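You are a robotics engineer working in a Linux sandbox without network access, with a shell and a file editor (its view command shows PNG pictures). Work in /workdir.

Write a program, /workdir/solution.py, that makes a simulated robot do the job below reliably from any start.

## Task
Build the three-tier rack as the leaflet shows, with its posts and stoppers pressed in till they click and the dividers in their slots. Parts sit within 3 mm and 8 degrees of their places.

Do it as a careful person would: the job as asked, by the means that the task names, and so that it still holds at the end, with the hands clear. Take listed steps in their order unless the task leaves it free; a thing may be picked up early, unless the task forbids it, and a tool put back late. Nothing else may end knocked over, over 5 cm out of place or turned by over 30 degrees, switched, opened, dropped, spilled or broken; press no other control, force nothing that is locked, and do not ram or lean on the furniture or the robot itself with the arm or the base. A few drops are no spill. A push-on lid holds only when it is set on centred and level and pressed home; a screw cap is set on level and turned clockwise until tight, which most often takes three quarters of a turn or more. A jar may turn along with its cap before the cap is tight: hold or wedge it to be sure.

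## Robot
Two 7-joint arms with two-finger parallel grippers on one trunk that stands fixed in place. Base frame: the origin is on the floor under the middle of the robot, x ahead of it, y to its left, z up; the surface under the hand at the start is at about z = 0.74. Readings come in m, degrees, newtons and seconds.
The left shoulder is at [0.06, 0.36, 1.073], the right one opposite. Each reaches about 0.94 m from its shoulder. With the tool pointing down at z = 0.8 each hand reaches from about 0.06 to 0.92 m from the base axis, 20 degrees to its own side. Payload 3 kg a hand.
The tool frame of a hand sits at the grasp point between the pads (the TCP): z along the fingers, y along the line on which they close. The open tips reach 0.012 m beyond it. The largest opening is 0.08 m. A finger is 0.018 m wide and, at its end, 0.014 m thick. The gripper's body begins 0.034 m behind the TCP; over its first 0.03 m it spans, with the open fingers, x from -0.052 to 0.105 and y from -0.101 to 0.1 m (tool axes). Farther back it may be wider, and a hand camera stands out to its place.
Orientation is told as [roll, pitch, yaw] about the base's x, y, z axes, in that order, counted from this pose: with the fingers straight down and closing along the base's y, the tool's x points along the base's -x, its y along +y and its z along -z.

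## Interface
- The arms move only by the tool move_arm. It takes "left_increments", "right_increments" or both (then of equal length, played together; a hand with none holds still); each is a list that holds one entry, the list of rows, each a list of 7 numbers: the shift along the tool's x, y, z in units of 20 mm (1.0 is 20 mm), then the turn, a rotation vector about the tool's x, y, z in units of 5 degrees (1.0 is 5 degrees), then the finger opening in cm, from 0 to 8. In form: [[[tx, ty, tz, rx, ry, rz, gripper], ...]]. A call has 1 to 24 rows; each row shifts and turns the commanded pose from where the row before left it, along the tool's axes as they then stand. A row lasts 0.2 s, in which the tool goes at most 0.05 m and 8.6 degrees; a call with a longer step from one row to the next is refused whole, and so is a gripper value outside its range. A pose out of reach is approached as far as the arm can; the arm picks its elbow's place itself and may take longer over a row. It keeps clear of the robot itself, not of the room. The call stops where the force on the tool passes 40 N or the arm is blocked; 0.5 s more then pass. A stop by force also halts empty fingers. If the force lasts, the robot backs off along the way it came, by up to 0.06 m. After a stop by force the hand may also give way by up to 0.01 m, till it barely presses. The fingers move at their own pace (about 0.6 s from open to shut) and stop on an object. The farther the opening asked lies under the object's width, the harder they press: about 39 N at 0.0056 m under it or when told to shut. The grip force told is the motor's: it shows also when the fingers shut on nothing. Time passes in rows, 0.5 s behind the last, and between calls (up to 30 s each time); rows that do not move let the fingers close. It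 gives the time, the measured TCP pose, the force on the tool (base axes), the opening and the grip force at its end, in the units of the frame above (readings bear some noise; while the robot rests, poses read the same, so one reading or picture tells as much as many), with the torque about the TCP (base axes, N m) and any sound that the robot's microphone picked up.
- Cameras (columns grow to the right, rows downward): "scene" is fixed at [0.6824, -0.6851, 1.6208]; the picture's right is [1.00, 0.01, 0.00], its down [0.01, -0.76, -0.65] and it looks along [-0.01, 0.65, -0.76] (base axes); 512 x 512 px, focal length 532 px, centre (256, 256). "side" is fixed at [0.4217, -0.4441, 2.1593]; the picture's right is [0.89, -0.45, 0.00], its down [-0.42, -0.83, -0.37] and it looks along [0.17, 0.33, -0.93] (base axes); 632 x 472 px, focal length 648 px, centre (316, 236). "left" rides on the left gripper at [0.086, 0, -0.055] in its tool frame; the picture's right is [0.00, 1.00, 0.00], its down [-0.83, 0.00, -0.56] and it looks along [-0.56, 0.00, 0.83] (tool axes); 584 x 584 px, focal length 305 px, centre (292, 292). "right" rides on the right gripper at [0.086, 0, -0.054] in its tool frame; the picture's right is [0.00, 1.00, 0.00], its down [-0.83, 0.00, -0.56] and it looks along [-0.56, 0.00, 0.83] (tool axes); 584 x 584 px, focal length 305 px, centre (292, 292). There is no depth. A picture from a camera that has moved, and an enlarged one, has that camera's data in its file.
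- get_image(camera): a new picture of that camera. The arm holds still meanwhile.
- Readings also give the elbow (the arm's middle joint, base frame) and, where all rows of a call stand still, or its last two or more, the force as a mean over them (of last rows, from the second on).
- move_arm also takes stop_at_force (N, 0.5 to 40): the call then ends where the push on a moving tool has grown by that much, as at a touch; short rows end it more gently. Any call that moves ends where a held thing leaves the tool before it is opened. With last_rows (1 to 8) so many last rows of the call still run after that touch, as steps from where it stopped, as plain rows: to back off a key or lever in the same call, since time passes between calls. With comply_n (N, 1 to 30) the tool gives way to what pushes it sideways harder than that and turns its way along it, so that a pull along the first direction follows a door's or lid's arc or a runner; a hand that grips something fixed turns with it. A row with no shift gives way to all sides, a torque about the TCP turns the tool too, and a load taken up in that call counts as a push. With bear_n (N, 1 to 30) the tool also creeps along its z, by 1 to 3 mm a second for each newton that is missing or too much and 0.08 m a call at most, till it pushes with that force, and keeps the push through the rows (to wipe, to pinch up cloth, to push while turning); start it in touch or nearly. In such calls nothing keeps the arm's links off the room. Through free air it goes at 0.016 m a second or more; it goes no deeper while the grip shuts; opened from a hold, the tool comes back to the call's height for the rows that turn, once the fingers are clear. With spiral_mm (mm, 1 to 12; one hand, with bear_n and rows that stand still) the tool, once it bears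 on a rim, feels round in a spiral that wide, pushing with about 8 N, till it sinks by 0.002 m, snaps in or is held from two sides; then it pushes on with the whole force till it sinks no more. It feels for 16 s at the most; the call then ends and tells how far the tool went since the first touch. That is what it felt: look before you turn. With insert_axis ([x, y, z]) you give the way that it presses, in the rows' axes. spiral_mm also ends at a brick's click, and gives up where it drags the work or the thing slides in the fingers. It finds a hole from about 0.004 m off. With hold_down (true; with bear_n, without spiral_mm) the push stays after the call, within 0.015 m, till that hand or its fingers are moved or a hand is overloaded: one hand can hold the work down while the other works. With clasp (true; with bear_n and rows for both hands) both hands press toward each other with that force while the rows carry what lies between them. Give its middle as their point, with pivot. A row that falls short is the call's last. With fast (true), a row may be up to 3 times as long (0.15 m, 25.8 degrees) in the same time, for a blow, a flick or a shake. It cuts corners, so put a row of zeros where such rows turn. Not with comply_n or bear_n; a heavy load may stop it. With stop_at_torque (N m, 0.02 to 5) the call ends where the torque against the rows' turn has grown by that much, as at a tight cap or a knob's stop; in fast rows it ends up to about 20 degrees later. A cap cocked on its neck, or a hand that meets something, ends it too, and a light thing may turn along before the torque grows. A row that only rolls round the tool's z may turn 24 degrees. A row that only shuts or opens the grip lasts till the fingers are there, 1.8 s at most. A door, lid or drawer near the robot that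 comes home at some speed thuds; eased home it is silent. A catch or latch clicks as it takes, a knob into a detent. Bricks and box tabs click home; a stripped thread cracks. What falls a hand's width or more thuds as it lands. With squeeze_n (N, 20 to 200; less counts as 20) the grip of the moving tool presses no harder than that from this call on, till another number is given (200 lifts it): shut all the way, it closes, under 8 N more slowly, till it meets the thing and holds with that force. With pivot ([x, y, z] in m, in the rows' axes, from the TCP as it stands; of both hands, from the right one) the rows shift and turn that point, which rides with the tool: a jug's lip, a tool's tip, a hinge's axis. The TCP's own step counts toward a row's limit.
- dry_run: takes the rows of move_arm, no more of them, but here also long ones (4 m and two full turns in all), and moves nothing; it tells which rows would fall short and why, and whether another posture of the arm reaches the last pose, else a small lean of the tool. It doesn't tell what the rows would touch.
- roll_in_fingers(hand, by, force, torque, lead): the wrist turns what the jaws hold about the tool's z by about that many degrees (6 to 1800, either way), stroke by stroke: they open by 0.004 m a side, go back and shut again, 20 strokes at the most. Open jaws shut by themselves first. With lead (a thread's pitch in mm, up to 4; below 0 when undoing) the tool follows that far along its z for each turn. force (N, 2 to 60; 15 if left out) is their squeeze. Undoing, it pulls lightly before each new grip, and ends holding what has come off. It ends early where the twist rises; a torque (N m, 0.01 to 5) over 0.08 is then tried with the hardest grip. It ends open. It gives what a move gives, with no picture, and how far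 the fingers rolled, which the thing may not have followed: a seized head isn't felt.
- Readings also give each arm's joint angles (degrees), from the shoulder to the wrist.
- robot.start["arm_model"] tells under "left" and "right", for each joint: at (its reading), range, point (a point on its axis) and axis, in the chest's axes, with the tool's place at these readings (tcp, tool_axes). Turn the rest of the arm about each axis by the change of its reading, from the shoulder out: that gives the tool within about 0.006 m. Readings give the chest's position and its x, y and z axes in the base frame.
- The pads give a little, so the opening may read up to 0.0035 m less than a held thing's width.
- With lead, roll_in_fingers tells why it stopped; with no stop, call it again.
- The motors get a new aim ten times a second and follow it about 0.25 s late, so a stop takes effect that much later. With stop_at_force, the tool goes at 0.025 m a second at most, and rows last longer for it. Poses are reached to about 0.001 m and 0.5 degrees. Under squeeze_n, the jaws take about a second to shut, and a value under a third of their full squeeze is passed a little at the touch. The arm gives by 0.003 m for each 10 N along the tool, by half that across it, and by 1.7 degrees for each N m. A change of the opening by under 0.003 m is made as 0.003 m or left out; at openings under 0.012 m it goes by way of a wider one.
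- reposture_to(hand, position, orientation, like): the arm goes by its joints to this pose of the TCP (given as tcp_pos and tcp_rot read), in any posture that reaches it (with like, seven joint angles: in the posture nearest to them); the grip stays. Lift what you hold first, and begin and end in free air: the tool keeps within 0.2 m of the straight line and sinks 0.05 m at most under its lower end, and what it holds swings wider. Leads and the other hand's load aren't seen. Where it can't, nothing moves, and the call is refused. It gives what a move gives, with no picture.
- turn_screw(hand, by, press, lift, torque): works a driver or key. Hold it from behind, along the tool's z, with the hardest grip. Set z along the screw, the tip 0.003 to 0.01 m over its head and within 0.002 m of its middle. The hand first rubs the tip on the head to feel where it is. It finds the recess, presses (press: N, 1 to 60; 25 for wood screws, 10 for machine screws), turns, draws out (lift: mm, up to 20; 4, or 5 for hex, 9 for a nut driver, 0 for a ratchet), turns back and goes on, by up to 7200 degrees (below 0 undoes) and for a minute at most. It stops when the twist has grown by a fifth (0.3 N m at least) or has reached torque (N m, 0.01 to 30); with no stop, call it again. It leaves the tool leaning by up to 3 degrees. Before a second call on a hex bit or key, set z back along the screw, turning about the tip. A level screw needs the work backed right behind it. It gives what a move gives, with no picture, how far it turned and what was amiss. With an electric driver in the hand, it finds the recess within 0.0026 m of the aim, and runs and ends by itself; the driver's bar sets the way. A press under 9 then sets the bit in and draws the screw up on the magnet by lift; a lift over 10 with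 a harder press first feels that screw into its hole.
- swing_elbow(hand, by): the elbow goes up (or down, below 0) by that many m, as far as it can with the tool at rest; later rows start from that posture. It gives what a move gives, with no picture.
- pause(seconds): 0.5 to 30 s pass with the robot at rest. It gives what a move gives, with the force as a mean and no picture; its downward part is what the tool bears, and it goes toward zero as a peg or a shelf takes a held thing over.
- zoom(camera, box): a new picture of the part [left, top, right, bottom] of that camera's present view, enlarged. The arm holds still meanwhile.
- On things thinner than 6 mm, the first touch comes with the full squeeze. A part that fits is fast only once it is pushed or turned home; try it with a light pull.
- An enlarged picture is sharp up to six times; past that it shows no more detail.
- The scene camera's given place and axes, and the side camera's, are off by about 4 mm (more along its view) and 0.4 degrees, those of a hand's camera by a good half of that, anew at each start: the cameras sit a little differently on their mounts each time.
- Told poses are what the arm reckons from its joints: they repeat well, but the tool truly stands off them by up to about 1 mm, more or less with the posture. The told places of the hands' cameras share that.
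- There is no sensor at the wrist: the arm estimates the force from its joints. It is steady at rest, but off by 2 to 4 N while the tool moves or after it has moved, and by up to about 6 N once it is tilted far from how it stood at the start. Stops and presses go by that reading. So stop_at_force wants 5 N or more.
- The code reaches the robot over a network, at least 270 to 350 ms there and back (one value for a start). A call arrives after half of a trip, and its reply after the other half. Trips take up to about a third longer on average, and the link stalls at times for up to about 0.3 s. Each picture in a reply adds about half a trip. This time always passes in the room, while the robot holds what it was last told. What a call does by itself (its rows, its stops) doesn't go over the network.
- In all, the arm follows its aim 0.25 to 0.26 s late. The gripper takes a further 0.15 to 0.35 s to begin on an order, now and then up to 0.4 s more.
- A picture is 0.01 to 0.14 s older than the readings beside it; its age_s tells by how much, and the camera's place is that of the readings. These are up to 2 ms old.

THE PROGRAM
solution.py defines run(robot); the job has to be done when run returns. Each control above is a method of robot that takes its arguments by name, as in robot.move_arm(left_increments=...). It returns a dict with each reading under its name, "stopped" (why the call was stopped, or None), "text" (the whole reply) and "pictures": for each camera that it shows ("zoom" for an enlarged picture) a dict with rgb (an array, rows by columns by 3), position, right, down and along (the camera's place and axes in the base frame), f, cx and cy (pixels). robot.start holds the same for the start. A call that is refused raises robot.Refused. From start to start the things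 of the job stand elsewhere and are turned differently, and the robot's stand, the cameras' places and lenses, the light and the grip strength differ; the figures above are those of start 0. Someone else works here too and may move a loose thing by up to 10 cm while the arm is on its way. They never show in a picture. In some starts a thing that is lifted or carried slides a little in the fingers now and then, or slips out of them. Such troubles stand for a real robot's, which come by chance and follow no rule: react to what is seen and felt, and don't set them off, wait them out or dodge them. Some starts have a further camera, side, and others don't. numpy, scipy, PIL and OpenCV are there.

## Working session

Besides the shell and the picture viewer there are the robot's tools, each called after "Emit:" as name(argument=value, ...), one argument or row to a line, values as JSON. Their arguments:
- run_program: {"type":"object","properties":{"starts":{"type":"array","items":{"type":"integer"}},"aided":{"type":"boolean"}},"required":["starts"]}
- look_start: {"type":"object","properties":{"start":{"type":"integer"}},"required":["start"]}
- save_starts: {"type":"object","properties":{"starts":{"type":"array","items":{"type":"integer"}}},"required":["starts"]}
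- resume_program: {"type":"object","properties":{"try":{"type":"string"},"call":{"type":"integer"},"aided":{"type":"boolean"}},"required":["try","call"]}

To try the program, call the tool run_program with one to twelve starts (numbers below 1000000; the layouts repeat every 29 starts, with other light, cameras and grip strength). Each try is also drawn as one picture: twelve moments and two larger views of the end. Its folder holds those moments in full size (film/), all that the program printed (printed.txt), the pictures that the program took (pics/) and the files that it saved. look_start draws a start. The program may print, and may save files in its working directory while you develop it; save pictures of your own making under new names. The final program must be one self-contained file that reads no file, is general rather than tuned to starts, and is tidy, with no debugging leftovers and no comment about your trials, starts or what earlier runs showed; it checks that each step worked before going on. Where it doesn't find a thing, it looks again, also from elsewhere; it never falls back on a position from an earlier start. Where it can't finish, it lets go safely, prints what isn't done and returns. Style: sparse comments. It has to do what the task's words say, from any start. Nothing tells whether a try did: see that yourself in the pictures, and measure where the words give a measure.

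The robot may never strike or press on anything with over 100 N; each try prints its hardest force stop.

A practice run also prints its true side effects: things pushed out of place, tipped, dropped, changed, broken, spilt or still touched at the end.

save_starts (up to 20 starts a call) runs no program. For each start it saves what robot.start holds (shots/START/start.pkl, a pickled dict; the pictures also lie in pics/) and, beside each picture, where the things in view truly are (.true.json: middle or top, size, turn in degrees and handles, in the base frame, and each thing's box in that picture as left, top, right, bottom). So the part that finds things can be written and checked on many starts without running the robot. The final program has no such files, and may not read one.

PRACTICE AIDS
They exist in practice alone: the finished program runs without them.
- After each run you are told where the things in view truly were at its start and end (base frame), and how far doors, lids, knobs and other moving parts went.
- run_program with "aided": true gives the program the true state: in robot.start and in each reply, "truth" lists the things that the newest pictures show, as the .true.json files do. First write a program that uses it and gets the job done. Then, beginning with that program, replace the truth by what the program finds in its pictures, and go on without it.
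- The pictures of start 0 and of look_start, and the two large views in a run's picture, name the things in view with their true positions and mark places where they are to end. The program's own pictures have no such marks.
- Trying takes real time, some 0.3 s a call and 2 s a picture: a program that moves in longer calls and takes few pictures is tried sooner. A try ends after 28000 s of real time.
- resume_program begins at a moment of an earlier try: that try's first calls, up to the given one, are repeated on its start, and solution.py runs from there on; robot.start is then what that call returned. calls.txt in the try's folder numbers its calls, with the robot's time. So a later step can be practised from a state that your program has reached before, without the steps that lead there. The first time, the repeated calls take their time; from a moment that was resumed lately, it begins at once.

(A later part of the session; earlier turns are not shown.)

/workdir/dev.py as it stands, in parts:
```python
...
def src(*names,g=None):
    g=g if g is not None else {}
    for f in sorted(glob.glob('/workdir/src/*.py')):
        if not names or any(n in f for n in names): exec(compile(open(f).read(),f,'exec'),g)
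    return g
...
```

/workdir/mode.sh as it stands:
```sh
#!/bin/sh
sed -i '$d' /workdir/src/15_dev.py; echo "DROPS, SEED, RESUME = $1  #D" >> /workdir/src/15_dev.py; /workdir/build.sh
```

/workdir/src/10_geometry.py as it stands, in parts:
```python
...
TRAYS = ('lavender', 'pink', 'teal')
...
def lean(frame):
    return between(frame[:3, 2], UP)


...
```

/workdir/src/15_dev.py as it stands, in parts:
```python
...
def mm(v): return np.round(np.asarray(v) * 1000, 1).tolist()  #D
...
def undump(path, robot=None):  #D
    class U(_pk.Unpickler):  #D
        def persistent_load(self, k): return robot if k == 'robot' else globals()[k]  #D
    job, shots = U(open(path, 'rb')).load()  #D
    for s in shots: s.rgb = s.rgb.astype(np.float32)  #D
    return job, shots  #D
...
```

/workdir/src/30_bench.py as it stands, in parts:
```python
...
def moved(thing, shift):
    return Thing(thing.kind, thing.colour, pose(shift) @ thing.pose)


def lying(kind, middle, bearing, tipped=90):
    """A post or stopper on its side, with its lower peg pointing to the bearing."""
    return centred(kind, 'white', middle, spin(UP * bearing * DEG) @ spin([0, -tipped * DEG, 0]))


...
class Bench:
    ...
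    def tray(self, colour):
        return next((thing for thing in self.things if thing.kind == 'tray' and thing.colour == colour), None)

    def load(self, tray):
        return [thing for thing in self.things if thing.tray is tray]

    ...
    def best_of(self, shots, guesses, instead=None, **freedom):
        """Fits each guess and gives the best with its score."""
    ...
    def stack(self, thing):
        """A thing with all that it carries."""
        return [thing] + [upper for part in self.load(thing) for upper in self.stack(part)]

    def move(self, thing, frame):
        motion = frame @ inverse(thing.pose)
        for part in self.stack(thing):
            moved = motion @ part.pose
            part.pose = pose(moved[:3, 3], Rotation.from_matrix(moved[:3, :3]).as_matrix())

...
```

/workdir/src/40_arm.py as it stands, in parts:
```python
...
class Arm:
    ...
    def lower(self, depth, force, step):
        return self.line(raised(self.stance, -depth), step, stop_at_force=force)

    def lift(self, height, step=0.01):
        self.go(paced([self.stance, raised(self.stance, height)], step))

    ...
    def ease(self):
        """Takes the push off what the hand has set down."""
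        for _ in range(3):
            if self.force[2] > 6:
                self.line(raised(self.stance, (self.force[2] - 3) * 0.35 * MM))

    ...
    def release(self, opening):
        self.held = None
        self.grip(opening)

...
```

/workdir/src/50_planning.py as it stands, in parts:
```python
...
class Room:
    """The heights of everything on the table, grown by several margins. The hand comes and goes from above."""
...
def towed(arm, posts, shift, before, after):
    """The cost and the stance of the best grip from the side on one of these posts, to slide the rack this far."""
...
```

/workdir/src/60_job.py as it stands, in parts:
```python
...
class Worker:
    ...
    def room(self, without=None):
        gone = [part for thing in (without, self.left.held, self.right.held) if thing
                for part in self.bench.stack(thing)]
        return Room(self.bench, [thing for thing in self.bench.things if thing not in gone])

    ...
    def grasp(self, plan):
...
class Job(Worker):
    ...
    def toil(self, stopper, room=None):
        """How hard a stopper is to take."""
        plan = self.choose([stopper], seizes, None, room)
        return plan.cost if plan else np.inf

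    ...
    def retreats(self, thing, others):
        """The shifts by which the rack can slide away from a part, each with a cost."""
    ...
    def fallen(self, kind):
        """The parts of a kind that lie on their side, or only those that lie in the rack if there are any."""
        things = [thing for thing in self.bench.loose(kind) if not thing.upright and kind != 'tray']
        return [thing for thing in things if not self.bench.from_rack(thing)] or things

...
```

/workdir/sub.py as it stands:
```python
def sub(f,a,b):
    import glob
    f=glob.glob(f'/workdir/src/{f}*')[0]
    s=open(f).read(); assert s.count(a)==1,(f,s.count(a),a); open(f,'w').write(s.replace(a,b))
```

```bash
cd /workdir && cat > /tmp/e.py <<'EOF'
from sub import sub
sub('60', '''        self.grasp(plan)
        plan.arm.lift(0.03, 0.008)
        return plan.arm
''', '''        """Lifts a part. If it slides at once, it is let down again to be taken anew."""
        arm = plan.arm
        self.grasp(plan)
        try:
            arm.lift(0.03, 0.008)
        except Trouble:
            if arm.held:
                arm.lower(0.03, 7, 0.003)
                arm.ease()
                arm.release(arm.clearance)
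                self.bench.move(plan.thing, arm.origin)
            raise
        return arm
''')
sub('30', '''                results.append(self.best_of(shots, [thing], rise=6, tilt=5))
                if kind == 'stopper' and thing.upright:
                    # On its head it looks the same but for the peg.
                    flipped = self.best_of(shots, [lying(kind, thing.middle, 0, 180)], rise=6, tilt=1)
                    results[-1] = flipped if flipped[1] > results[-1][1] - 0.08 else results[-1]
''', '''                thing, score = self.best_of(shots, [thing], rise=6, tilt=5)
                if kind == 'stopper' and thing.upright:
                    # On its head it looks the same but for the peg.
                    flipped = self.best_of(shots, [lying(kind, thing.middle, 0, 180)], rise=6, tilt=1)
                    thing, score = flipped if flipped[1] > score - 0.08 else (thing, score)
                results.append((thing, score * min(len(clump) / 100, 1)))
''')
EOF
python3 /tmp/e.py 2>&1 || PYTHONPATH=. python3 /tmp/e.py; cat src/15_dev.py | tail -45; grep -n -E ' 4(5|6|7)[0-9]\.' runs/041_start223/calls.txt | cut -c1-120; head -3 runs/041_start223/calls.txt
```

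```text
    note(f"   picture v{_LOG['pic']:03d}_{name}")  #D
def twist(T): return mm(T[:3, 3]) + np.round(Rotation.from_matrix(T[:3, :3]).as_rotvec(degrees=True), 1).tolist()  #D
def note_bench(b):  #D
    note('bench', {k: len(b.loose(k)) for k in ('tray', 'post', 'divider', 'stopper')}, 'kit', b.kit.pose[:2, 3], 'leaflet', b.leaflet and b.leaflet.pose[:2, 3], 'doubts', len(b.doubts))  #D
    for t in b.loose('tray') + b.loose('stopper'): note('   ', t, t.middle, 'lean', round(lean(t.pose)), 'head', round(heading(t.pose[:3, 0] if t.kind == 'tray' else -t.pose[:3, 2]), 1))  #D
import pickle as _pk, os as _os, glob as _glob  #D
def dump(name, job, shots=()):  #D
    class P(_pk.Pickler):  #D
        def persistent_id(self, o):  #D
            if o is job.left.robot: return 'robot'  #D
            if isinstance(o, type) or callable(o) and hasattr(o, '__code__'):  #D
                if getattr(o, '__module__', 0) == dump.__module__ and globals().get(o.__name__) is o: return o.__name__  #D
    slim = []  #D
    for s in shots:  #D
        c = Shot.__new__(Shot); c.__dict__.update(s.__dict__); c.maps = {}; c.rgb = np.clip(s.rgb + .5, 0, 255).astype(np.uint8); slim.append(c)  #D
    with open(name + '.pkl', 'wb') as f: P(f).dump((job, slim))  #D
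def undump(path, robot=None):  #D
    class U(_pk.Unpickler):  #D
        def persistent_load(self, k): return robot if k == 'robot' else globals()[k]  #D
    job, shots = U(open(path, 'rb')).load()  #D
    for s in shots: s.rgb = s.rgb.astype(np.float32)  #D
    return job, shots  #D
def resumed(robot):  #D
    if robot.start['t'] < 1: return None  #D
    path = min(_glob.glob(RESUME + '/job*.pkl') + _glob.glob(RESUME + '/trouble*.pkl'), key=lambda p: abs(int(p[-8:-4]) - robot.start['t']))  #D
    note('resumed', path, robot.start['t'])  #D
    job = undump(path, robot)[0]  #D
    for arm in job.arms: arm.read(robot.start)  #D
    if 'trouble' in path: job.recover(False)  #D
    return job  #D
_SP = {'rng': None, 'hold': None, 'left': None, 'count': 0}  #D
def spoil(arm, rows, options):  #D
    if not DROPS or not arm.held or options or arm.other.opening == 0: return  #D
    if _SP['rng'] is None: _SP['rng'] = np.random.default_rng(int(abs(arm.robot.start['right_tcp_pos'][0]) * 1e4) + SEED)  #D
    if _SP['hold'] is not arm.origin:  #D
        _SP['hold'] = arm.origin; r = _SP['rng']  #D
        _SP['left'] = int(r.integers(4, 24)) if r.random() < DROPS.get(arm.held.kind, 0) and _SP['count'] < DROPS['most'] else None  #D
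    if _SP['left'] is not None:  #D
        k = _SP['left']; _SP['left'] -= len(rows)  #D
        if k < len(rows):  #D
            _SP['left'] = None; _SP['count'] += 1; note('SPOIL', arm.held); tail = len(rows) - k  #D
            rows[k + 1:] = [r for r in rows[k + 1:k + 4]] + [[0.0] * 7 for _ in range(4)]  #D
            for r in rows[k:k + 4]: r[6] = min(arm.width * 100 + 1.2, 8)  #D
            del rows[24 * (k // 24 + 1):]  #D
DROPS, SEED, RESUME = {}, 0, ''  #D
210:210 450.2 s zoom
211:211 451.8 s move_arm
212:212 454.8 s move_arm
213:213 457.9 s move_arm
214:214 461.3 s move_arm
215:215 462.7 s move_arm
216:216 464.3 s move_arm
217:217 468.1 s move_arm
218:218 468.4 s get_image
219:219 470.3 s move_arm
220:220 471.5 s move_arm
221:221 472.5 s move_arm
222:222 474.8 s move_arm
223:223 476.2 s move_arm
224:224 477.8 s move_arm
225:225 479.2 s move_arm
1 1.7 s move_arm
2 2.1 s get_image
3 4.6 s move_arm
```

```bash
cd /workdir && grep -n "stray'" src/30_bench.py | cut -c1-80 && ./mode.sh "{}, 0, '/workdir/runs/041_start223'"
```

```text
419:                note('   stray', kind, len(clump), clump.mean(0), mm(np.ptp(
2467 solution.py
```

Emit:
resume_program(
  try="041_start223",
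  call=216,
)

```text
start 223: the program ran to its end; ended at 1278 s after 357 calls; force stops 0; side effects: none; picture: runs/042_start223/film.png
truly, at the start (base frame, m): lavender rack tray middle [0.803, 0.065, 0.769], turned -89.0 degrees; pink rack tray middle [0.898, 0.376, 0.769], turned 178.0 degrees; teal rack tray middle [0.854, -0.199, 0.769], turned -89.0 degrees; yellow divider middle [0.689, -0.127, 0.769], turned -89.0 degrees; yellow divider middle [0.691, -0.179, 0.769], turned -89.0 degrees; yellow divider middle [0.692, -0.231, 0.769], turned -89.0 degrees; yellow divider middle [0.693, -0.283, 0.769], turned -89.0 degrees; white rack post middle [0.641, 0.417, 0.796], turned -179.0 degrees; white rack post middle [0.642, 0.365, 0.796], turned -179.0 degrees; white rack post middle [0.643, 0.313, 0.796], turned -179.0 degrees; white rack post middle [0.644, 0.261, 0.796], turned -179.0 degrees; white rack post middle [0.696, 0.418, 0.796], turned -179.0 degrees; white rack post middle [0.697, 0.366, 0.796], turned -179.0 degrees; white rack post middle [0.698, 0.314, 0.796], turned -179.0 degrees; white rack post middle [0.699, 0.262, 0.796], turned -179.0 degrees; white corner stopper middle [0.649, 0.215, 0.76], turned -105.0 degrees
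truly, at the end (base frame, m): lavender rack tray middle [0.763, 0.021, 0.769], turned -88.0 degrees; pink rack tray middle [0.763, 0.021, 0.874], turned 92.0 degrees; teal rack tray middle [0.762, 0.022, 0.979], turned -88.0 degrees; yellow divider middle [0.764, -0.011, 0.773], turned -88.0 degrees; yellow divider middle [0.762, 0.052, 0.773], turned -88.0 degrees; yellow divider middle [0.764, -0.009, 0.983], turned -88.0 degrees; yellow divider middle [0.761, 0.053, 0.983], turned 92.0 degrees; white rack post middle [0.697, -0.081, 0.821], turned -178.0 degrees; white rack post middle [0.691, 0.117, 0.821], turned -176.0 degrees; white rack post middle [0.828, 0.122, 0.926], turned -148.0 degrees; white rack post middle [0.835, -0.076, 0.821], turned 170.0 degrees; white rack post middle [0.829, 0.122, 0.821], turned -149.0 degrees; white rack post middle [0.835, -0.075, 0.926], turned -161.0 degrees; white rack post middle [0.697, -0.08, 0.926], turned -176.0 degrees; white rack post middle [0.69, 0.118, 0.926], turned -177.0 degrees; white corner stopper middle [0.849, 0.139, 0.765], turned 111.0 degrees
Trying again, as the white post has slid down to its pin.
Trying again, as the white stopper slipped out.
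Trying again, as the white stopper slipped out.
Trying again, as no stopper can be brought to its place.
Trying again, as no stopper can be brought to its place.
Trying again, as no stopper can be brought to its place.
Trying again, as no stopper can be brought to its place.
Trying again, as no stopper can be brought to its place.
Trying again, as no stopper can be brought to its place.
Trying again, as no stopper can be brought to its place.
Trying again, as no stopper can be brought to its place.
Trying again, as no stopper can be brought to its place.
The rack is not finished, as no stopper can be brought to its place. Still missing: a stopper on the teal tray.
```

```bash
cd /workdir; grep -A10 'slid down to its pin' runs/042_start223/log.txt | cut -c1-200 | head -14; grep -B6 'slid down to its pin' runs/042_start223/log.txt | cut -c1-200; grep -n 'STEP stopper' runs/042_start223/log.txt | head -3; awk '/STEP stopper/{f=1} f' runs/042_start223/log.txt | grep -v -E '^      t|picture|inspect|watch|   down to|pressed to|confirm yellow' | cut -c1-200 | head -80
```

```text
TROUBLE the white post has slid down to its pin 
      t482 l (0.6413 0.3620 0.8739 -75.2 0.1 -0.3) err [-0.5, -0.4, -0.4] [0.0, 0.0, 0.0] F [0.7, 1.3, -1.0] w 0.0315 q [-5, 22, 5, 121, -3, 37, -74]   
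STEP post lavender [0.6916 0.1189 0.7752]
pick white post at [0.6414 0.3623 0.7967] left cost 4.19 (0.6414 0.3623 0.8202 -105.0 0.0 0.0)
      t485 l (0.6410 0.3624 0.8650 -104.8 -0.2 0.4) err [-0.4, 0.1, -0.2] [0.2, -0.2, 0.4] F [0.1, -0.7, 0.2] w 0.0801 q [-10, 23, 10, 120, -7, 37, -100]   
   confirm white post 0.88 moved [0.4, -0.0, 0.1] lean 0 turn 0.0
   picture v002_at_post
   grip (0.6418 0.3623 0.8203 -105.0 0.0 0.0) 0.032 cost 0.58
      t487 l (0.6412 0.3623 0.8620 -104.8 -0.2 0.4) err [-0.1, -0.0, -0.1] [0.1, -0.1, 0.3] F [1.2, 0.2, 1.0] w 0.0317 q [-10, 24, 10, 121, -7, 36, -100]   
      t488 l (0.6422 0.3621 0.8620 -104.8 -0.1 -0.1) err [0.4, -0.2, -0.3] [0.2, -0.1, -0.1] F [-0.2, -0.6, 0.0] w 0.0317 q [-10, 24, 10, 120, -7, 37, -101]   
      t489 l (0.6414 0.3625 0.8536 -104.8 -0.1 -0.1) err [-0.4, 0.2, 0.3] [0.2, -0.1, -0.1] F [1.0, 0.5, 0.1] w 0.0317 q [-10, 25, 10, 120, -7, 36, -100]   
      t473 l (0.6416 0.3623 0.8534 -75.2 -0.3 -0.1) err [0.2, 0.0, 0.2] [-0.2, -0.3, -0.1] F [0.9, -0.8, 0.8] w 0.0317 q [-5, 24, 5, 120, -3, 36, -74]   
      t475 l (0.6415 0.3626 0.8198 -75.2 -0.4 -0.1) err [0.1, 0.3, -0.4] [-0.2, -0.4, -0.1] F [-0.2, -0.1, -0.7] w 0.0317 q [-5, 29, 4, 120, -4, 32, -73] {'stop_at_force': 10}  
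      t476 l (0.6414 0.3626 0.8200 -75.2 0.1 -0.3) err [-0.0, 0.2, -0.0] [-0.1, 0.2, -0.3] F [0.0, -0.4, 0.2] w 0.0176 q [-5, 28, 4, 120, -4, 31, -73]   
      t478 l (0.6417 0.3624 0.8500 -75.2 0.1 -0.3) err [0.3, -0.1, -0.0] [-0.1, 0.2, -0.2] F [0.5, 0.9, -1.5] w 0.0086 q [-5, 25, 5, 121, -3, 35, -73]   
      t479 l (0.6420 0.3624 0.8500 -75.2 0.1 -0.3) err [0.5, -0.0, 30.0] [-0.1, 0.1, -0.1] F [0.3, -0.5, -1.1] w 0.0086 q [-5, 25, 5, 121, -3, 35, -73] {'stop_at_force': 7} stopped in row 3 (left hand
      t480 l (0.6415 0.3624 0.8500 -75.2 0.1 -0.3) err [-0.5, 0.0, 0.0] [0.0, 0.0, 0.0] F [0.8, -0.3, -0.1] w 0.0315 q [-5, 25, 5, 121, -3, 34, -73]   
TROUBLE the white post has slid down to its pin 
291:STEP stopper teal [ 0.836  -0.0752  0.9851]
319:STEP stopper teal [ 0.8355 -0.0753  0.9851]
356:STEP stopper teal [ 0.8355 -0.0746  0.9851]
STEP stopper teal [ 0.836  -0.0752  0.9851]
pick white stopper at [0.649  0.0319 0.7734] right cost 1.35 (0.6490 0.0319 0.7798 0.0 0.0 -22.0)
   confirm white stopper 0.83 moved [-0.2, -0.3, -0.1] lean 0 turn -0.0
   grip (0.6488 0.0316 0.7798 0.0 0.0 -22.0) 0.036 cost 1.42
   draw in inf False
   aim (0.6981 -0.0791 1.0140 1.6 0.2 -22.2) 0.2
STEP stopper teal [ 0.8355 -0.0753  0.9851]
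pick white stopper at [0.7879 0.2221 0.7601] left cost 2.22 (0.7876 0.2236 0.7656 100.2 0.0 45.0)
   confirm white stopper 0.89 moved [-0.2, 0.0, 0.1] lean 90 turn -0.1
   grip (0.7874 0.2236 0.7657 100.1 0.0 45.0) 0.036 cost 2.20
   aim (0.6906 0.1239 1.0093 -73.4 -0.0 -44.5) 1.2
STEP stopper teal [ 0.8355 -0.0746  0.9851]
pick white stopper at [0.6535 0.2166 0.7603] left cost 2.97 (0.6539 0.2181 0.7659 75.7 0.0 38.0)
   confirm white stopper 0.88 moved [0.1, 0.2, -0.3] lean 89 turn -0.8
   grip (0.6539 0.2182 0.7656 74.9 0.0 38.0) 0.036 cost 3.17
   draw in 1.6 (0.7740 0.2851 0.7959 74.8 0.0 0.0)
   aim (0.8302 0.1295 1.0094 -88.5 -0.0 -50.8) 2.0
TROUBLE the white stopper slipped out 
search [0.7867 0.2565] {'tray': 0, 'post': 0, 'divider': 0, 'stopper': 1}
   confirm white stopper 0.89 moved [0.1, 0.2, 0.0] lean 91 turn -0.4
   stray stopper 761 [0.951  0.5059 0.7712] [44.0, 108.0, 56.0] 0.14 [0.9566 0.5193 0.7747] lean 82
   stray stopper 536 [0.8549 0.48   0.7692] [156.0, 56.0, 72.0] 0.08 [0.8488 0.4826 0.7695] lean 94
   stray stopper 330 [0.844  0.333  0.7641] [36.0, 28.0, 44.0] 0.87 [0.8432 0.3313 0.762 ] lean 71
   stray stopper 293 [0.9898 0.2508 0.7901] [76.0, 32.0, 84.0] 0.12 [0.9813 0.2546 0.7944] lean 173
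   stray stopper 61 [0.8922 0.0172 0.8872] [64.0, 68.0, 28.0] 0.00 [0.8921 0.0156 0.8856] lean 90
   found white stopper [0.8432 0.3313 0.762 ] lean 71
STEP stopper teal [ 0.8355 -0.0746  0.9851]
pick white stopper at [0.8432 0.3313 0.762 ] left cost 1.60 (0.8402 0.3282 0.7691 -133.9 0.0 38.0)
   confirm white stopper 0.88 moved [0.2, 0.1, -0.3] lean 72 turn 0.4
   grip (0.8405 0.3283 0.7687 -133.4 0.0 38.0) 0.036 cost 1.67
   aim (0.8258 0.1257 1.0140 -28.5 0.0 -34.1) 0.7
TROUBLE the white stopper slipped out 
search [0.8231 0.1661] {'tray': 0, 'post': 0, 'divider': 0, 'stopper': 1}
   confirm white stopper 0.89 moved [-0.0, 0.2, 0.3] lean 91 turn 0.2
   stray stopper 385 [0.8454 0.1409 0.7741] [44.0, 28.0, 84.0] 0.84 [0.8494 0.1396 0.7601] lean 179
   stray stopper 24 [0.757  0.1665 1.0613] [24.0, 12.0, 8.0] 0.06 [0.7297 0.1682 1.0272] lean 178
   stray stopper 13 [0.7055 0.1582 0.9974] [12.0, 8.0, 24.0] 0.02 [0.7027 0.1607 0.9898] lean 114
   found white stopper [0.8494 0.1396 0.7601] lean 179
STEP stopper teal [ 0.8355 -0.0746  0.9851]
pick white stopper at [0.7199 0.2067 0.7604] left cost 3.29 (0.7203 0.2052 0.7630 -73.9 0.0 0.0)
   confirm white stopper 0.87 moved [-0.3, -0.0, 0.3] lean 91 turn -0.2
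   grip (0.7199 0.2052 0.7632 -74.1 0.0 0.0) 0.036 cost 3.36
   draw in inf False
   aim (0.8303 0.1256 1.0089 -88.5 -0.0 -91.2) 3.1
give room white stopper None
work free white stopper 93 [(-10.5, [-38.8, 144.9]), (-10.4, [-75.0, 129.9]), (-10.2, [0.0, 150.0]), (-10.1, [-55.0, 95.3]), (-9.9, [38.8, 144.9]), (-9.8, [0.0, 110.0]), (-9.8, [-28.5, 106.3]), (-9.8,
STEP stopper teal [ 0.835  -0.0748  0.9851]
give room white stopper None
work free white stopper 93 [(-10.5, [-38.8, 144.9]), (-10.4, [-75.0, 129.9]), (-10.2, [0.0, 150.0]), (-10.1, [-55.0, 95.3]), (-9.9, [38.8, 144.9]), (-9.8, [0.0, 110.0]), (-9.8, [-28.5, 106.3]), (-9.8,
TROUBLE no stopper can be brought to its place 
give room white stopper None
work free white stopper 93 [(-10.5, [-38.8, 144.9]), (-10.4, [-75.0, 129.9]), (-10.2, [0.0, 150.0]), (-10.1, [-55.0, 95.3]), (-9.9, [38.8, 144.9]), (-9.8, [0.0, 110.0]), (-9.8, [-28.5, 106.3]), (-9.8,
STEP stopper teal [ 0.835  -0.0748  0.9851]
give room white stopper None
work free white stopper 93 [(-10.5, [-38.8, 144.9]), (-10.4, [-75.0, 129.9]), (-10.2, [0.0, 150.0]), (-10.1, [-55.0, 95.3]), (-9.9, [38.8, 144.9]), (-9.8, [0.0, 110.0]), (-9.8, [-28.5, 106.3]), (-9.8,
TROUBLE no stopper can be brought to its place 
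give room white stopper None
work free white stopper 93 [(-10.5, [-38.8, 144.9]), (-10.4, [-75.0, 129.9]), (-10.2, [0.0, 150.0]), (-10.1, [-55.0, 95.3]), (-9.9, [38.8, 144.9]), (-9.8, [0.0, 110.0]), (-9.8, [-28.5, 106.3]), (-9.8,
STEP stopper teal [ 0.835  -0.0748  0.9851]
give room white stopper None
work free white stopper 93 [(-10.5, [-38.8, 144.9]), (-10.4, [-75.0, 129.9]), (-10.2, [0.0, 150.0]), (-10.1, [-55.0, 95.3]), (-9.9, [38.8, 144.9]), (-9.8, [0.0, 110.0]), (-9.8, [-28.5, 106.3]), (-9.8,
TROUBLE no stopper can be brought to its place 
   confirm lavender tray 0.88 moved [-0.3, -1.9, -0.1] lean 0 turn 0.4
   confirm white stopper 0.72 moved [0.0, 0.1, -0.5] lean 179 turn -20.1
give room white stopper None
work free white stopper 99 [(-9.4, [-38.8, 144.9]), (-9.3, [0.0, 110.0]), (-9.3, [-75.0, 129.9]), (-9.2, [28.5, 106.3]), (-9.1, [0.0, 150.0]), (-8.8, [-106.1, 106.1]), (-8.8, [38.8, 144.9]), (-8.7, [-
STEP stopper teal [ 0.8354 -0.0761  0.9851]
give room white stopper None
work free white stopper 99 [(-9.4, [-38.8, 144.9]), (-9.3, [0.0, 110.0]), (-9.3, [-75.0, 129.9]), (-9.2, [28.5, 106.3]), (-9.1, [0.0, 150.0]), (-8.8, [-106.1, 106.1]), (-8.8, [38.8, 144.9]), (-8.7, [-
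TROUBLE no stopper can be brought to its place 
give room white stopper None
work free white stopper 99 [(-9.4, [-38.8, 144.9]), (-9.3, [0.0, 110.0]), (-9.3, [-75.0, 129.9]), (-9.2, [28.5, 106.3]), (-9.1, [0.0, 150.0]), (-8.8, [-106.1, 106.1]), (-8.8, [38.8, 144.9]), (-8.7, [-
STEP stopper teal [ 0.8354 -0.0761  0.9851]
give room white stopper None
work free white stopper 99 [(-9.4, [-38.8, 144.9]), (-9.3, [0.0, 110.0]), (-9.3, [-75.0, 129.9]), (-9.2, [28.5, 106.3]), (-9.1, [0.0, 150.0]), (-8.8, [-106.1, 106.1]), (-8.8, [38.8, 144.9]), (-8.7, [-
TROUBLE no stopper can be brought to its place 
give room white stopper None
work free white stopper 99 [(-9.4, [-38.8, 144.9]), (-9.3, [0.0, 110.0]), (-9.3, [-75.0, 129.9]), (-9.2, [28.5, 106.3]), (-9.1, [0.0, 150.0]), (-8.8, [-106.1, 106.1]), (-8.8, [38.8, 144.9]), (-8.7, [-
STEP stopper teal [ 0.8354 -0.0761  0.9851]
give room white stopper None
```

View /workdir/runs/042_start223/film.png

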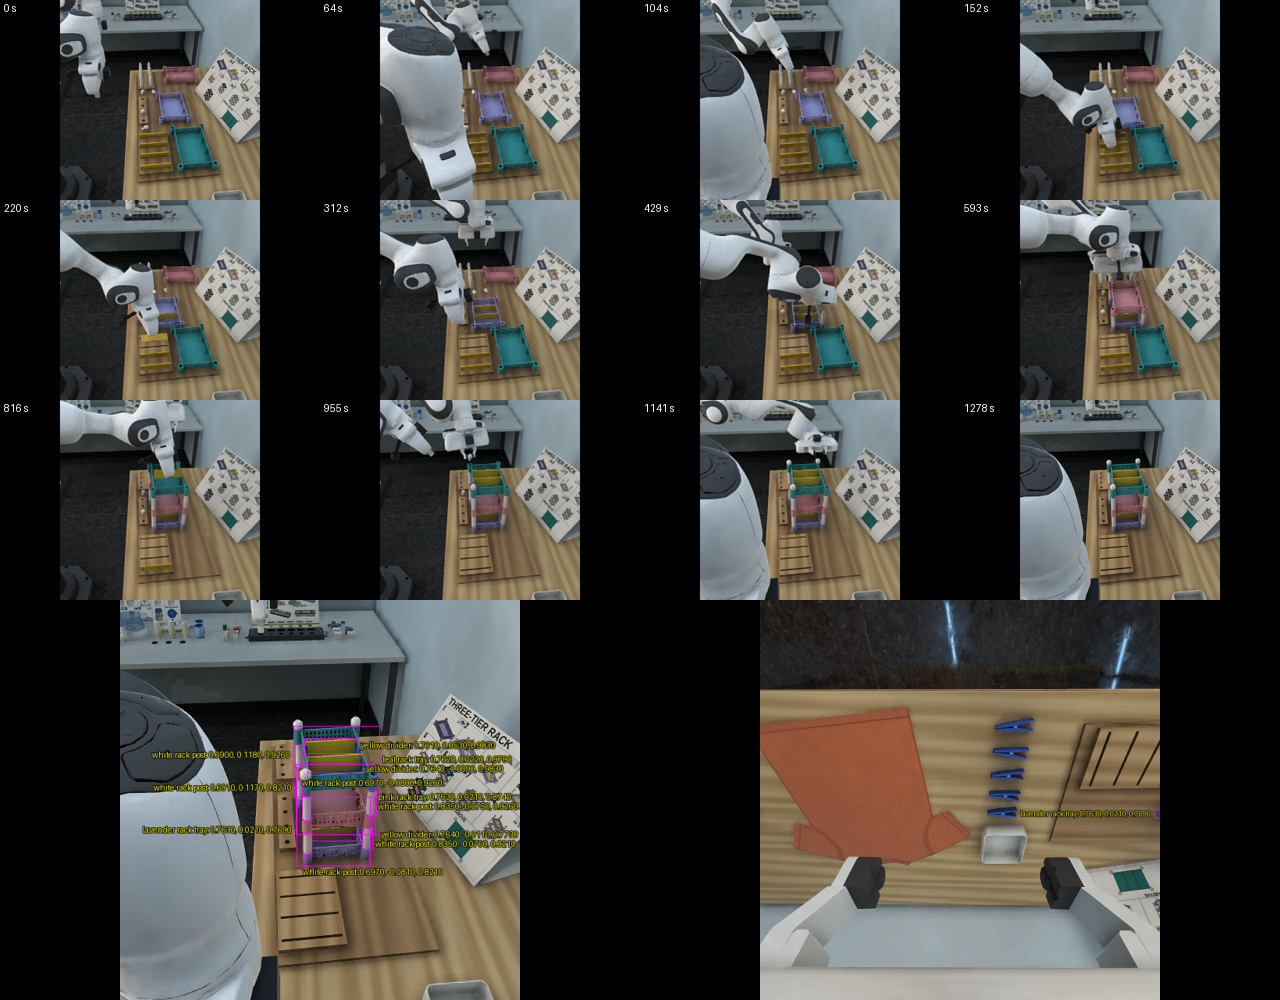

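```bash
cd /workdir && cat t_gr.py; ls runs/042_start223/*.pkl | tail -30 | xargs -n1 basename | tr '\n' ' '; cat src/50_planning.py
```

```text
import re,glob,numpy as np
rows=[]
for f in sorted(glob.glob('runs/0[2-9]*/log.txt')):
    L=open(f).read().split('\n'); heads={}
    for i,l in enumerate(L):
        m=re.match(r'\s+white stopper \[(.*)\] lean (\d+) head (\S+)',l)
        if m: heads[tuple(map(float,m[1].split()))]=float(m[3])
        m=re.match(r'pick white stopper at \[(.*)\] (\w+) cost (\S+)',l)
        if not m: continue
        p=np.array(list(map(float,m[1].split()))); hd=[h for q,h in heads.items() if np.linalg.norm(p-q)<0.002]
        g=None
        for j in range(i+1,min(i+40,len(L))):
            c=re.match(r'\s+confirm white stopper \S+ moved \[(.*)\] lean (\d+) turn (\S+)',L[j])
            if c and g is None: p=p+np.array(eval(c[1]))/1e3; ln=int(c[2]); hd=[h+float(c[3]) for h in hd]
            c=re.match(r'\s+grip \((.*)\) (\S+) cost',L[j])
            if c: g=list(map(float,c[1].split())); op=float(c[2])
            if 'TROUBLE' in L[j] or L[j].startswith('pick'): break
            if g and "'stop_at_force': 10" in L[j]:
                w=re.search(r' w (\S+)',L[j+1]); w2=re.search(r' w (\S+)',L[j+2])
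                if not w: break
                y=np.radians(g[3]); off=(p[:2]-g[:2])@[np.cos(y),np.sin(y)]
                sk=(g[3]-hd[0]+90)%180-90 if hd else np.nan
                tip=off+0.0225*np.cos(np.radians(g[3]-hd[0])) if hd else np.nan
                if op>0.0375 or float(w[1])<0.014: rows.append((round(op*1e3),round(abs(sk)) if hd else -1,round(off*1e3),round(tip*1e3,0),ln,round(g[5]),round(float(w[1])*1e3,1),w2 and round(float(w2[1])*1e3,1),f.split('/')[1],int(f.split('start')[1].split('/')[0])%29,'F' if 'stopped' in L[j] else ''))
                break
print('open skew off tip lean pitch w w2')
ok=[r for r in rows if r[1] in(90,-1) and abs(r[2])<=1 and r[6]>30]; print(len(ok),'square centred ok')
for r in sorted(set(rows)-set(ok),key=str): print(*r)
insp015.pkl insp017.pkl insp020.pkl insp023.pkl insp026.pkl insp028.pkl insp029.pkl insp030.pkl insp036.pkl job0464.pkl job0518.pkl job0552.pkl job0632.pkl job0678.pkl job0721.pkl job0752.pkl job0787.pkl job0824.pkl job0872.pkl job0910.pkl job0969.pkl job1107.pkl search031_1.pkl search033_1.pkl trouble0480.pkl trouble1003.pkl trouble1041.pkl trouble1107.pkl trouble1176.pkl trouble1237.pkl 

BODY = np.vstack([solid.cloud(0.01) for solid in PALM + WRIST[:2]] + [solid.cloud(0.014) for solid in WRIST[2:]])
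FINGERS = np.array([solid.cloud(0.003) for solid in fingers(0.0)])
CLOUDS = {kind: np.vstack([solid.cloud(0.012 if kind == 'tray' else 0.006) for solid in solids])
          for kind, solids in SHAPES.items()}
PITCHES = (0, -12, 12, -22, 22, -30, 30, -38, 38, -45, 45)
SLACK = 5 * MM
LIFT = 0.02
LIKENESS = np.array([20, 20, 20, 0.05, 0, 0.05])


def finger_cloud(opening, stride=1):
    shift = np.multiply.outer(opening, [[0, 0.5, 0]])
    return np.concatenate([FINGERS[0, ::stride] - shift, FINGERS[1, ::stride] + shift], -2)


def hand_cloud(opening, held=None, hold=None):
    return np.vstack([BODY, finger_cloud(opening, 5)] + ([apply(hold, CLOUDS[held.kind])] if held else []))


def carried(stances, cloud):
    tools = frames(stances)
    return cloud @ tools[:, :3, :3].transpose(0, 2, 1) + tools[:, None, :3, 3]


class Room:
    """The heights of everything on the table, grown by several margins. The hand comes and goes from above."""

    def __init__(self, bench, things):
        self.top = bench.heights(things)
        unknown = np.abs(FLOOR[..., 1] - bench.kit.pose[1, 3]) > 0.43 if bench.kit else True
        self.tight = cv2.dilate(self.top, disc(0.002))
        # A fingertip may brush a loose stopper, which gives way.
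        fixed = bench.heights([thing for thing in things if thing not in bench.loose('stopper')])
        self.firm = np.maximum(cv2.dilate(fixed, disc(0.002)), cv2.erode(self.top, disc(0.002)))
        self.snug = cv2.dilate(self.top, disc(0.006))
        self.wide = cv2.dilate(np.maximum(self.top, np.float32(TABLE + 0.1) * unknown), disc(0.018))
        # A lost tray may lie on top of anything.
        self.wide += 0.08 * bool(bench.kit and bench.missing('tray'))
        self.broad = cv2.dilate(self.top, np.ones((61, 61), np.uint8))
        self.known = {}

    @staticmethod
    def sunk(level, points):
        return (level[cell_of(points)] - points[..., 2]).max(-1)

    def clears(self, arm, stances):
        """At which of these stances the forearm keeps off everything."""
        return self.sunk(self.broad, arm.forearm(stances)) < -0.07

    def sift(self, arm, stances, openings, costs, slack):
        """The numbers of the stances that pass a quick test for room, the cheapest first."""
        order = np.argsort(costs)[:np.isfinite(costs).sum()]
        for batch in np.split(order, range(60, len(order), 300)) if len(order) else ():
            tips = carried(stances[batch], finger_cloud(openings[batch], 13))
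            depth = np.maximum(self.sunk(self.firm, tips), self.sunk(self.snug, carried(stances[batch], BODY[::9])))
            yield from batch[(depth < slack) & self.clears(arm, stances[batch])]

    def crowding(self, stance, opening):
        """How far the hand has to be raised from a stance so as not to touch, and how cramped it then is."""
        key = (opening, *np.rint(stance * (1e4, 1e4, 1e4, 5, 5, 5)))
            tips, body = carried(stance, finger_cloud(opening))[0], carried(stance, BODY)[0]
            rise = max(self.sunk(self.firm, tips) + 0.8 * MM, self.sunk(self.snug, body) + 3 * MM, 0)
            self.known[key] = rise, (300 * rise + 2 * (self.sunk(self.tight, tips) > rise)
                                     + 0.4 * ramp(self.sunk(self.snug, tips) - rise, 0, 0.006)
                                     + 0.8 * ramp(self.sunk(self.wide, body) - rise, -0.012, 0.02))

    def in_sight(self, camera, point):
        line = point + unit(camera - point) * np.arange(0.03, np.linalg.norm(camera - point), 0.005)[:, None]
        return self.sunk(self.tight, line) < 0

    def route(self, arm, start, goal, cloud, level=False):
        """The corners of a path that goes up, across within reach, and down."""
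        path = paced([start, goal], 0.01, 3)
        if len(path) <= 3:
            return [path]
        along = np.linspace(0, 1, len(path))
        if not level:
            path[:, 5] *= 1 - ramp(abs(goal[3] - start[3]), 40, 120) * np.minimum(1.3 * np.sin(np.pi * along), 1)
        low, free = path[:, 2].copy(), ramp(np.minimum(along, 1 - along) * len(path), 0, 4)
        gaps = np.abs(along[:, None] - along) * len(path)
        for _ in range(4):
            stretch, roll, bend, *_ = arm.posture(path)
            # A straight wrist could flip over, so the hand points more nearly down there.
            straight = np.maximum(ramp(bend, 16, 8), ramp(roll, 100, 130)) * (not level)
            path[:, 5] *= 1 - 0.5 * np.max(straight - 0.12 * gaps, axis=1) * free
            excess = np.max(np.maximum(stretch - 0.695, 0) - 0.004 * gaps, axis=1) * free
            path[:, :2] -= 1.1 * excess[:, None] * unit(path[:, :2] - arm.shoulder[:2])
            need = path[:, 2] + np.maximum(self.sunk(self.wide, carried(path, cloud)) + LIFT,
                                           self.sunk(self.broad, arm.forearm(path)) + 0.08)
            need = np.maximum(np.max(need - 0.012 * np.maximum(gaps - 2, 0), axis=1), low)
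            path[:, 2] = np.minimum(np.maximum.accumulate(need), np.maximum.accumulate(need[::-1])[::-1])
        return [np.array([start, path[0]]), path, np.array([path[-1], goal])]


def sweep(legs, step):
    """Rows' stances along the legs of a route, which keep its corners."""
    pieces = [paced(leg, step)[1:] for leg in legs if np.abs(leg[-1] - leg[0]).max() > 1e-5]
    return np.vstack([legs[0][:1], *pieces, legs[-1][-1:]])


def backed(stance, distance):
    """A stance drawn back along the fingers."""
    return stance - np.pad(distance * frames(stance)[0, :3, 2], (0, 3))


def pinches(frame, points, opening, pitches=PITCHES):
    """Grips that close along a frame's y at these points of it (mm, with a cost), either way round."""
    for (*point, cost), turn, pitch in itertools.product(points, (0, 180), pitches):
        yield stance_of(frame @ frames([*np.multiply(point, MM), turn, 0, pitch])[0], 0.0), opening, cost


def overhang(pitch):
    """How far the fingers reach below the grasp point."""
    return 0.012 * np.cos(pitch * DEG) + 0.009 * abs(np.sin(pitch * DEG))


def fan(thing, points, yaws, opening):
    """Grips on a round part at these points and yaws at every pitch, with the fingertips above its underside."""
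    for ((x, y, z), cost), yaw, pitch in itertools.product(points, yaws, PITCHES):
        rise = 0 if thing.upright else max(overhang(pitch) + 1.6 * MM - RADIUS[thing.kind], 0)
        yield np.array([x, y, z + rise, yaw, 0, pitch]), opening, cost


def grips(thing):
    """Ways to take hold of a thing that leave it as it lies: the stance, the opening and a cost."""
    if thing.kind == 'tray':
        for turn, wall, cost in ((0, 61.5, 0), (180, 61.5, 0), (90, 91.5, 0.4), (270, 91.5, 0.4)):
            for opening in (0.022,) if lean(thing.pose) < 5 else (0.03, 0.04, 0.05):
                point = (0, wall, 30, cost + 20 * (opening - 0.022))
                yield from pinches(thing.pose @ flat(0, 0, 0, turn), [point], opening)
    elif thing.kind == 'divider':
        yield from pinches(thing.pose, [(x, 0, 32, abs(x) / 40) for x in range(-30, 31, 15)], 0.02)
    else:
        heights = {('post', True): ((69, 0), (74, 0.3)), ('post', False): ((62, 0), (50, 0.3), (72, 0.4), (40, 1)),
                   ('stopper', True): ((28, 0), (31, 0.5)),
                   ('stopper', False): ((24, 0), (27, 0.15), (29, 0.4), (31, 0.8))}[thing.kind, thing.upright]
        bearing = heading(thing.pose[:3, 2])
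        yield from fan(thing, [(apply(thing.pose, UP * height * MM), cost) for height, cost in heights],
                       range(0, 360, 15) if thing.upright else (bearing, bearing + 180), 2 * RADIUS[thing.kind] + 0.014)


def seizes(thing):
    """Grips on a part that only have to get it off its place. A stopper may turn between the pads."""
    if thing.upright or thing.kind == 'tray':
        yield from grips(thing)
    elif thing.kind == 'divider':
        face = thing.pose @ pose(0.02 * UP, spin([-np.sign(thing.pose[2, 1]) * 90 * DEG, 0, 0]))
        for (opening, cost), pitch in itertools.product(((0.05, 0), (0.046, 1)), PITCHES[:7]):
            points = [(side * x, 0, overhang(pitch) / MM - 2, cost + abs(x - 40) / 20 + abs(pitch) / 12)
                      for side in (-1, 1) for x in (30, 40, 50)]
            yield from pinches(face, points, opening, [pitch])
    else:
        middle, bearing = thing.middle, heading(thing.pose[:3, 2])
        offsets = np.linspace(-0.005, 0.005, 5) if thing.kind == 'stopper' else np.linspace(-0.04, 0.04, 9)
        for turn in range(0, 360, 15 if thing.kind == 'stopper' else 180):
            frame = flat(*middle, bearing + turn)
            slope = (frame[:3, 0] @ thing.pose[:3, 2]) * thing.pose[2, 2]
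            across = apply(inverse(frame) @ thing.pose, CLOUDS[thing.kind])[:, 1]
            awkward = np.interp(abs(wrap(turn, 180)), (0, 15, 30, 45, 60, 75, 90), (0, 0.9, 2.2, 5, 5.5, 3.5, 0.5))
            awkward *= 1 + 3 * max(thing.pose[2, 2], 0)
            # Taken end to end, a stopper springs out unless its peg is well on the pad.
            astray = np.abs(offsets - apply(inverse(frame), thing.pose[:3, 3])[0]) * (abs(wrap(turn, 180)) > 50)
            costs = awkward + 0.6 * np.abs(offsets) / offsets[-1] + 5 * ramp(astray, 0.007, 0.011)
            for play, extra in ((0.011, 0), (0.005, 0.5)):
                points = [(apply(frame, (x, (across.min() + across.max()) / 2, slope * x)), cost + extra)
                          for x, cost in zip(offsets, costs)]
                yield from fan(thing, points, [bearing + turn], np.ptp(across) + play)


def presses(thing):
    """Ways to rest the shut fingers on a part that lies: the stances and their costs."""
    cloud, long = apply(thing.pose, CLOUDS[thing.kind]), thing.pose[:3, 0 if thing.kind == 'divider' else 2]
    turns = np.array([(0, 0, 0, yaw, 0, pitch) for yaw in range(0, 360, 15) for pitch in PITCHES], float)
    edges = np.column_stack([-0.009 * np.sign(turns[:, 5]), np.tile((0, 0.012), (len(turns), 1))])
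    turns[:, :3] = -(frames(turns)[:, :3, :3] @ edges[..., None])[..., 0]
    stances, costs = [], []
    alongs = (0, -0.006, 0.006) if thing.kind == 'stopper' else (0, -0.02, 0.02, -0.035, 0.035)
    for along, aside in itertools.product(alongs, (0, -0.004, 0.004)):
        point = thing.middle + along * long + aside * unit(np.cross(UP, long))
        point[2] = cloud[np.linalg.norm(cloud[:, :2] - point[:2], axis=1) < 0.01, 2].max()
        stances.append(turns + np.pad(point, (0, 3)))
        costs.append(np.full(len(turns), 30 * abs(along) + 200 * abs(aside)))
    return np.vstack(stances), np.concatenate(costs)


def dragged(arm, thing, shift, room):
    """The cost and the stance of the best press with which an arm can drag a part this far."""
    stances, costs = presses(thing)
    stances, shift = arm.unwound(stances), np.pad(shift, (0, 3))
    costs = costs + np.maximum(arm.strain(stances, 0.05), arm.strain(stances + shift, 0.05))
    best = np.inf, None
    for k in room.sift(arm, stances, np.zeros(len(costs)), costs, MM):
        if costs[k] >= best[0]:
            break
        path = paced([stances[k], stances[k] + shift], 0.015)
        rise, cost = np.max([room.crowding(stance, 0.0) for stance in path], axis=0)
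        if rise < MM and costs[k] + cost < best[0] and room.clears(arm, path).all():
            best = costs[k] + cost, stances[k]
    return best


def towed(arm, posts, shift, before, after):
    """The cost and the stance of the best grip from the side on one of these posts, to slide the rack this far."""
    stances = arm.unwound(np.array([(*post.middle, yaw, 0, pitch) for post in posts
                                    for yaw in range(0, 360, 10) for pitch in (65, 75, 85)]))
    shift = np.pad(shift, (0, 3))
    costs = np.maximum(arm.strain(stances, 0.1), arm.strain(stances + shift, 0.1))
    for k in np.argsort(costs)[:np.isfinite(costs).sum()]:
        ends = np.array([stances[k], backed(stances[k], 0.06)])
        if all(room.sunk(room.snug, carried(way, BODY)).max() < -6 * MM and room.clears(arm, way).all()
               and np.isfinite(arm.strain(way)).all() for room, way in ((before, ends), (after, ends + shift))):
            return costs[k], stances[k]
    return np.inf, None


def squared(thing, yaw):
    """The pose that a round part takes when the pads turn it square to them."""
    if thing.upright:
        return thing.pose @ flat(0, 0, 0, yaw - heading(thing.pose[:3, 0]))
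    bearing = heading(-thing.pose[:3, 2])
    return lying(thing.kind, thing.middle, bearing + wrap(yaw - bearing, 180), lean(thing.pose)).pose


def alike(kind, goal, cost=0.0):
    """Goals that look the same as this one."""
    return [(goal @ flat(0, 0, 0, turn), cost) for turn in (range(0, 360, 15) if kind in RADIUS else (0, 180))]


def setting(arm, hold, opening, goals, room, yaw, limit=np.inf, slack=0.0):
    """The cost, stance and goal of the best way to set down what is held like this."""
    targets, costs = (np.array(values) for values in zip(*goals))
    stances = arm.unwound(stance_of(targets @ inverse(hold), 0.0))
    costs = costs + arm.strain(stances, 0.06) + np.abs(stances[:, 3] - yaw) / 300
    best = limit, None, None
    for k in room.sift(arm, stances, np.full(len(goals), opening), np.where(costs < limit, costs, np.inf), slack):
        if costs[k] >= best[0]:
            break
        rise, cost = room.crowding(stances[k], opening)
        if rise <= slack and costs[k] + cost + 1000 * rise < best[0]:
            best = costs[k] + cost + 1000 * rise, stances[k], targets[k]
    return best


@dataclass
class Plan:
    cost: float
    arm: Arm
    thing: Thing
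    ways: object
    pick: np.ndarray
    opening: float
    goals: list


def planned(arm, thing, ways, goals, before, after, near=None, limit=np.inf, extra=0.0):
    """The best of these ways for an arm to take a thing in one room, and to set it at one of the goals in another."""
    picks, openings, costs = (np.array(values) for values in zip(*ways(thing)))
    picks = arm.unwound(picks)
    costs = costs + extra + arm.strain(picks, 0.1 if thing.kind == 'post' else 0.05)
    if near is not None:
        costs = costs + np.minimum(np.abs(picks - near) @ LIKENESS, 1.5)
    for failed in thing.failed:
        costs = costs + 3 * ramp(np.abs(picks - failed) @ LIKENESS, 2, 0)
    best, least = None, min(cost for _, cost in goals) if goals else 0
    for k in before.sift(arm, picks, openings, costs, SLACK):
        if costs[k] + least >= limit:
            break
        rise, cost = before.crowding(picks[k], openings[k])
        pick, cost = raised(picks[k], rise), costs[k] + cost if rise < SLACK else np.inf
        if cost + least >= limit:
            continue
        if goals:
            turns = thing.kind in RADIUS and abs(frames(pick)[0, :3, 1] @ thing.pose[:3, 2]) < 0.77
            hold = inverse(frames(pick)[0]) @ (squared(thing, pick[3]) if turns else thing.pose)
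            rest, place, _ = setting(arm, hold, openings[k], goals, after, pick[3], limit - cost)
            cost = np.inf if place is None else cost + rest
        if cost < limit:
            best, limit = Plan(cost, arm, thing, ways, pick, openings[k], goals), cost
    return best


def handover(giver, goals, room):
    """How a divider held by its edges can pass to the other hand: both stances, and its pose in that hand."""
    taker, body = giver.other, PALM + WRIST + fingers(0.056)
    reach = np.vstack([hand_cloud(0.02) - UP * back for back in (0, 0.02, 0.05)])
    holds = []
    for hold in (giver.hold, giver.hold @ pose(0.04 * UP, DOWN)):
        for stance, opening, cost in grips(Thing('divider', 'yellow', np.eye(4))):
            grip = frames(stance)[0]
            points = apply(hold @ grip, reach)
            gap = min((points @ solid.planes[:, :3].T + solid.planes[:, 3]).max(1).min() for solid in body)
            if gap > 5 * MM:
                cost += setting(taker, inverse(grip), opening, goals, room, 0.0)[0] + 2 * ramp(gap, 0.015, 0.005)
                holds.append((hold @ grip, inverse(grip), cost))
    best, limit = None, np.inf
    for x, z, yaw, roll in itertools.product((0.5, 0.58), (1.0, 1.15) * bool(holds), range(0, 360, 30), (-45, 45)):
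        mine = giver.unwound(np.array([x, 0, z, yaw, roll, 0.0]))
        tools = frames(mine)[0] @ np.array([entry[0] for entry in holds])
        stances = taker.unwound(stance_of(tools, 0.0))
        costs = giver.strain(mine) + taker.strain(stances) + [entry[2] for entry in holds] + 2 * z
        costs[tools[:, 2, 2] > -0.4] = np.inf
        k = np.argmin(costs)
        if costs[k] < limit:
            hands = [apply(tool, hand_cloud(0.06)) for tool in (frames(mine)[0], tools[k])]
            apart = np.linalg.norm(giver.forearm(mine)[0][:, None] - taker.forearm(stances[k])[0], axis=2).min()
            if (apart > 0.22 and giver.sign * (hands[0][:, 1].mean() - hands[1][:, 1].mean()) > 0.05
                    and room.sunk(room.wide, np.vstack(hands)) < -2 * LIFT):
                best, limit = (mine, stances[k], holds[k][1]), costs[k]
    note('   handover', len(holds), round(float(limit), 2), best and (st(best[0]), st(best[1]), twist(best[2])))  #D
    return best
```

```bash
cd /workdir && cat > t_room.py <<'EOF'
import sys
from dev import *
G=src(); globals().update(G)
job,_=undump(sys.argv[1]); bench=job.bench
thing=job.fallen(sys.argv[2] if len(sys.argv)>2 else 'stopper')[0]
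before=job.room(); base=bench.tray(TRAYS[0]); rack=bench.stack(base)
print(thing.middle, lean(thing.pose), base.middle, 'toil without rack', job.toil(thing, Room(bench,[thing])))
others=[p for p in bench.things if p not in rack+[thing]]
posts=[p for p in bench.load(base) if p.kind=='post']
for cost,shift in sorted(job.retreats(thing,others),key=lambda m:m[0]):
    after=Room(bench,others+[thing]+[moved(p,shift) for p in rack])
    print(round(cost,1),mm(shift),'toil',round(job.toil(thing,after),1),[round(float(towed(a,posts,shift,before,after)[0]),1) for a in job.arms])
EOF
time python3 t_room.py runs/042_start223/trouble1237.pkl 2>&1 | tail -60
```

```text
[0.8496 0.1392 0.7593] 178.63771014041444 [0.7629 0.0209 0.7692] toil without rack 0.9859549527598248
real	0m0.674s
user	0m0.780s
sys	0m0.100s
```

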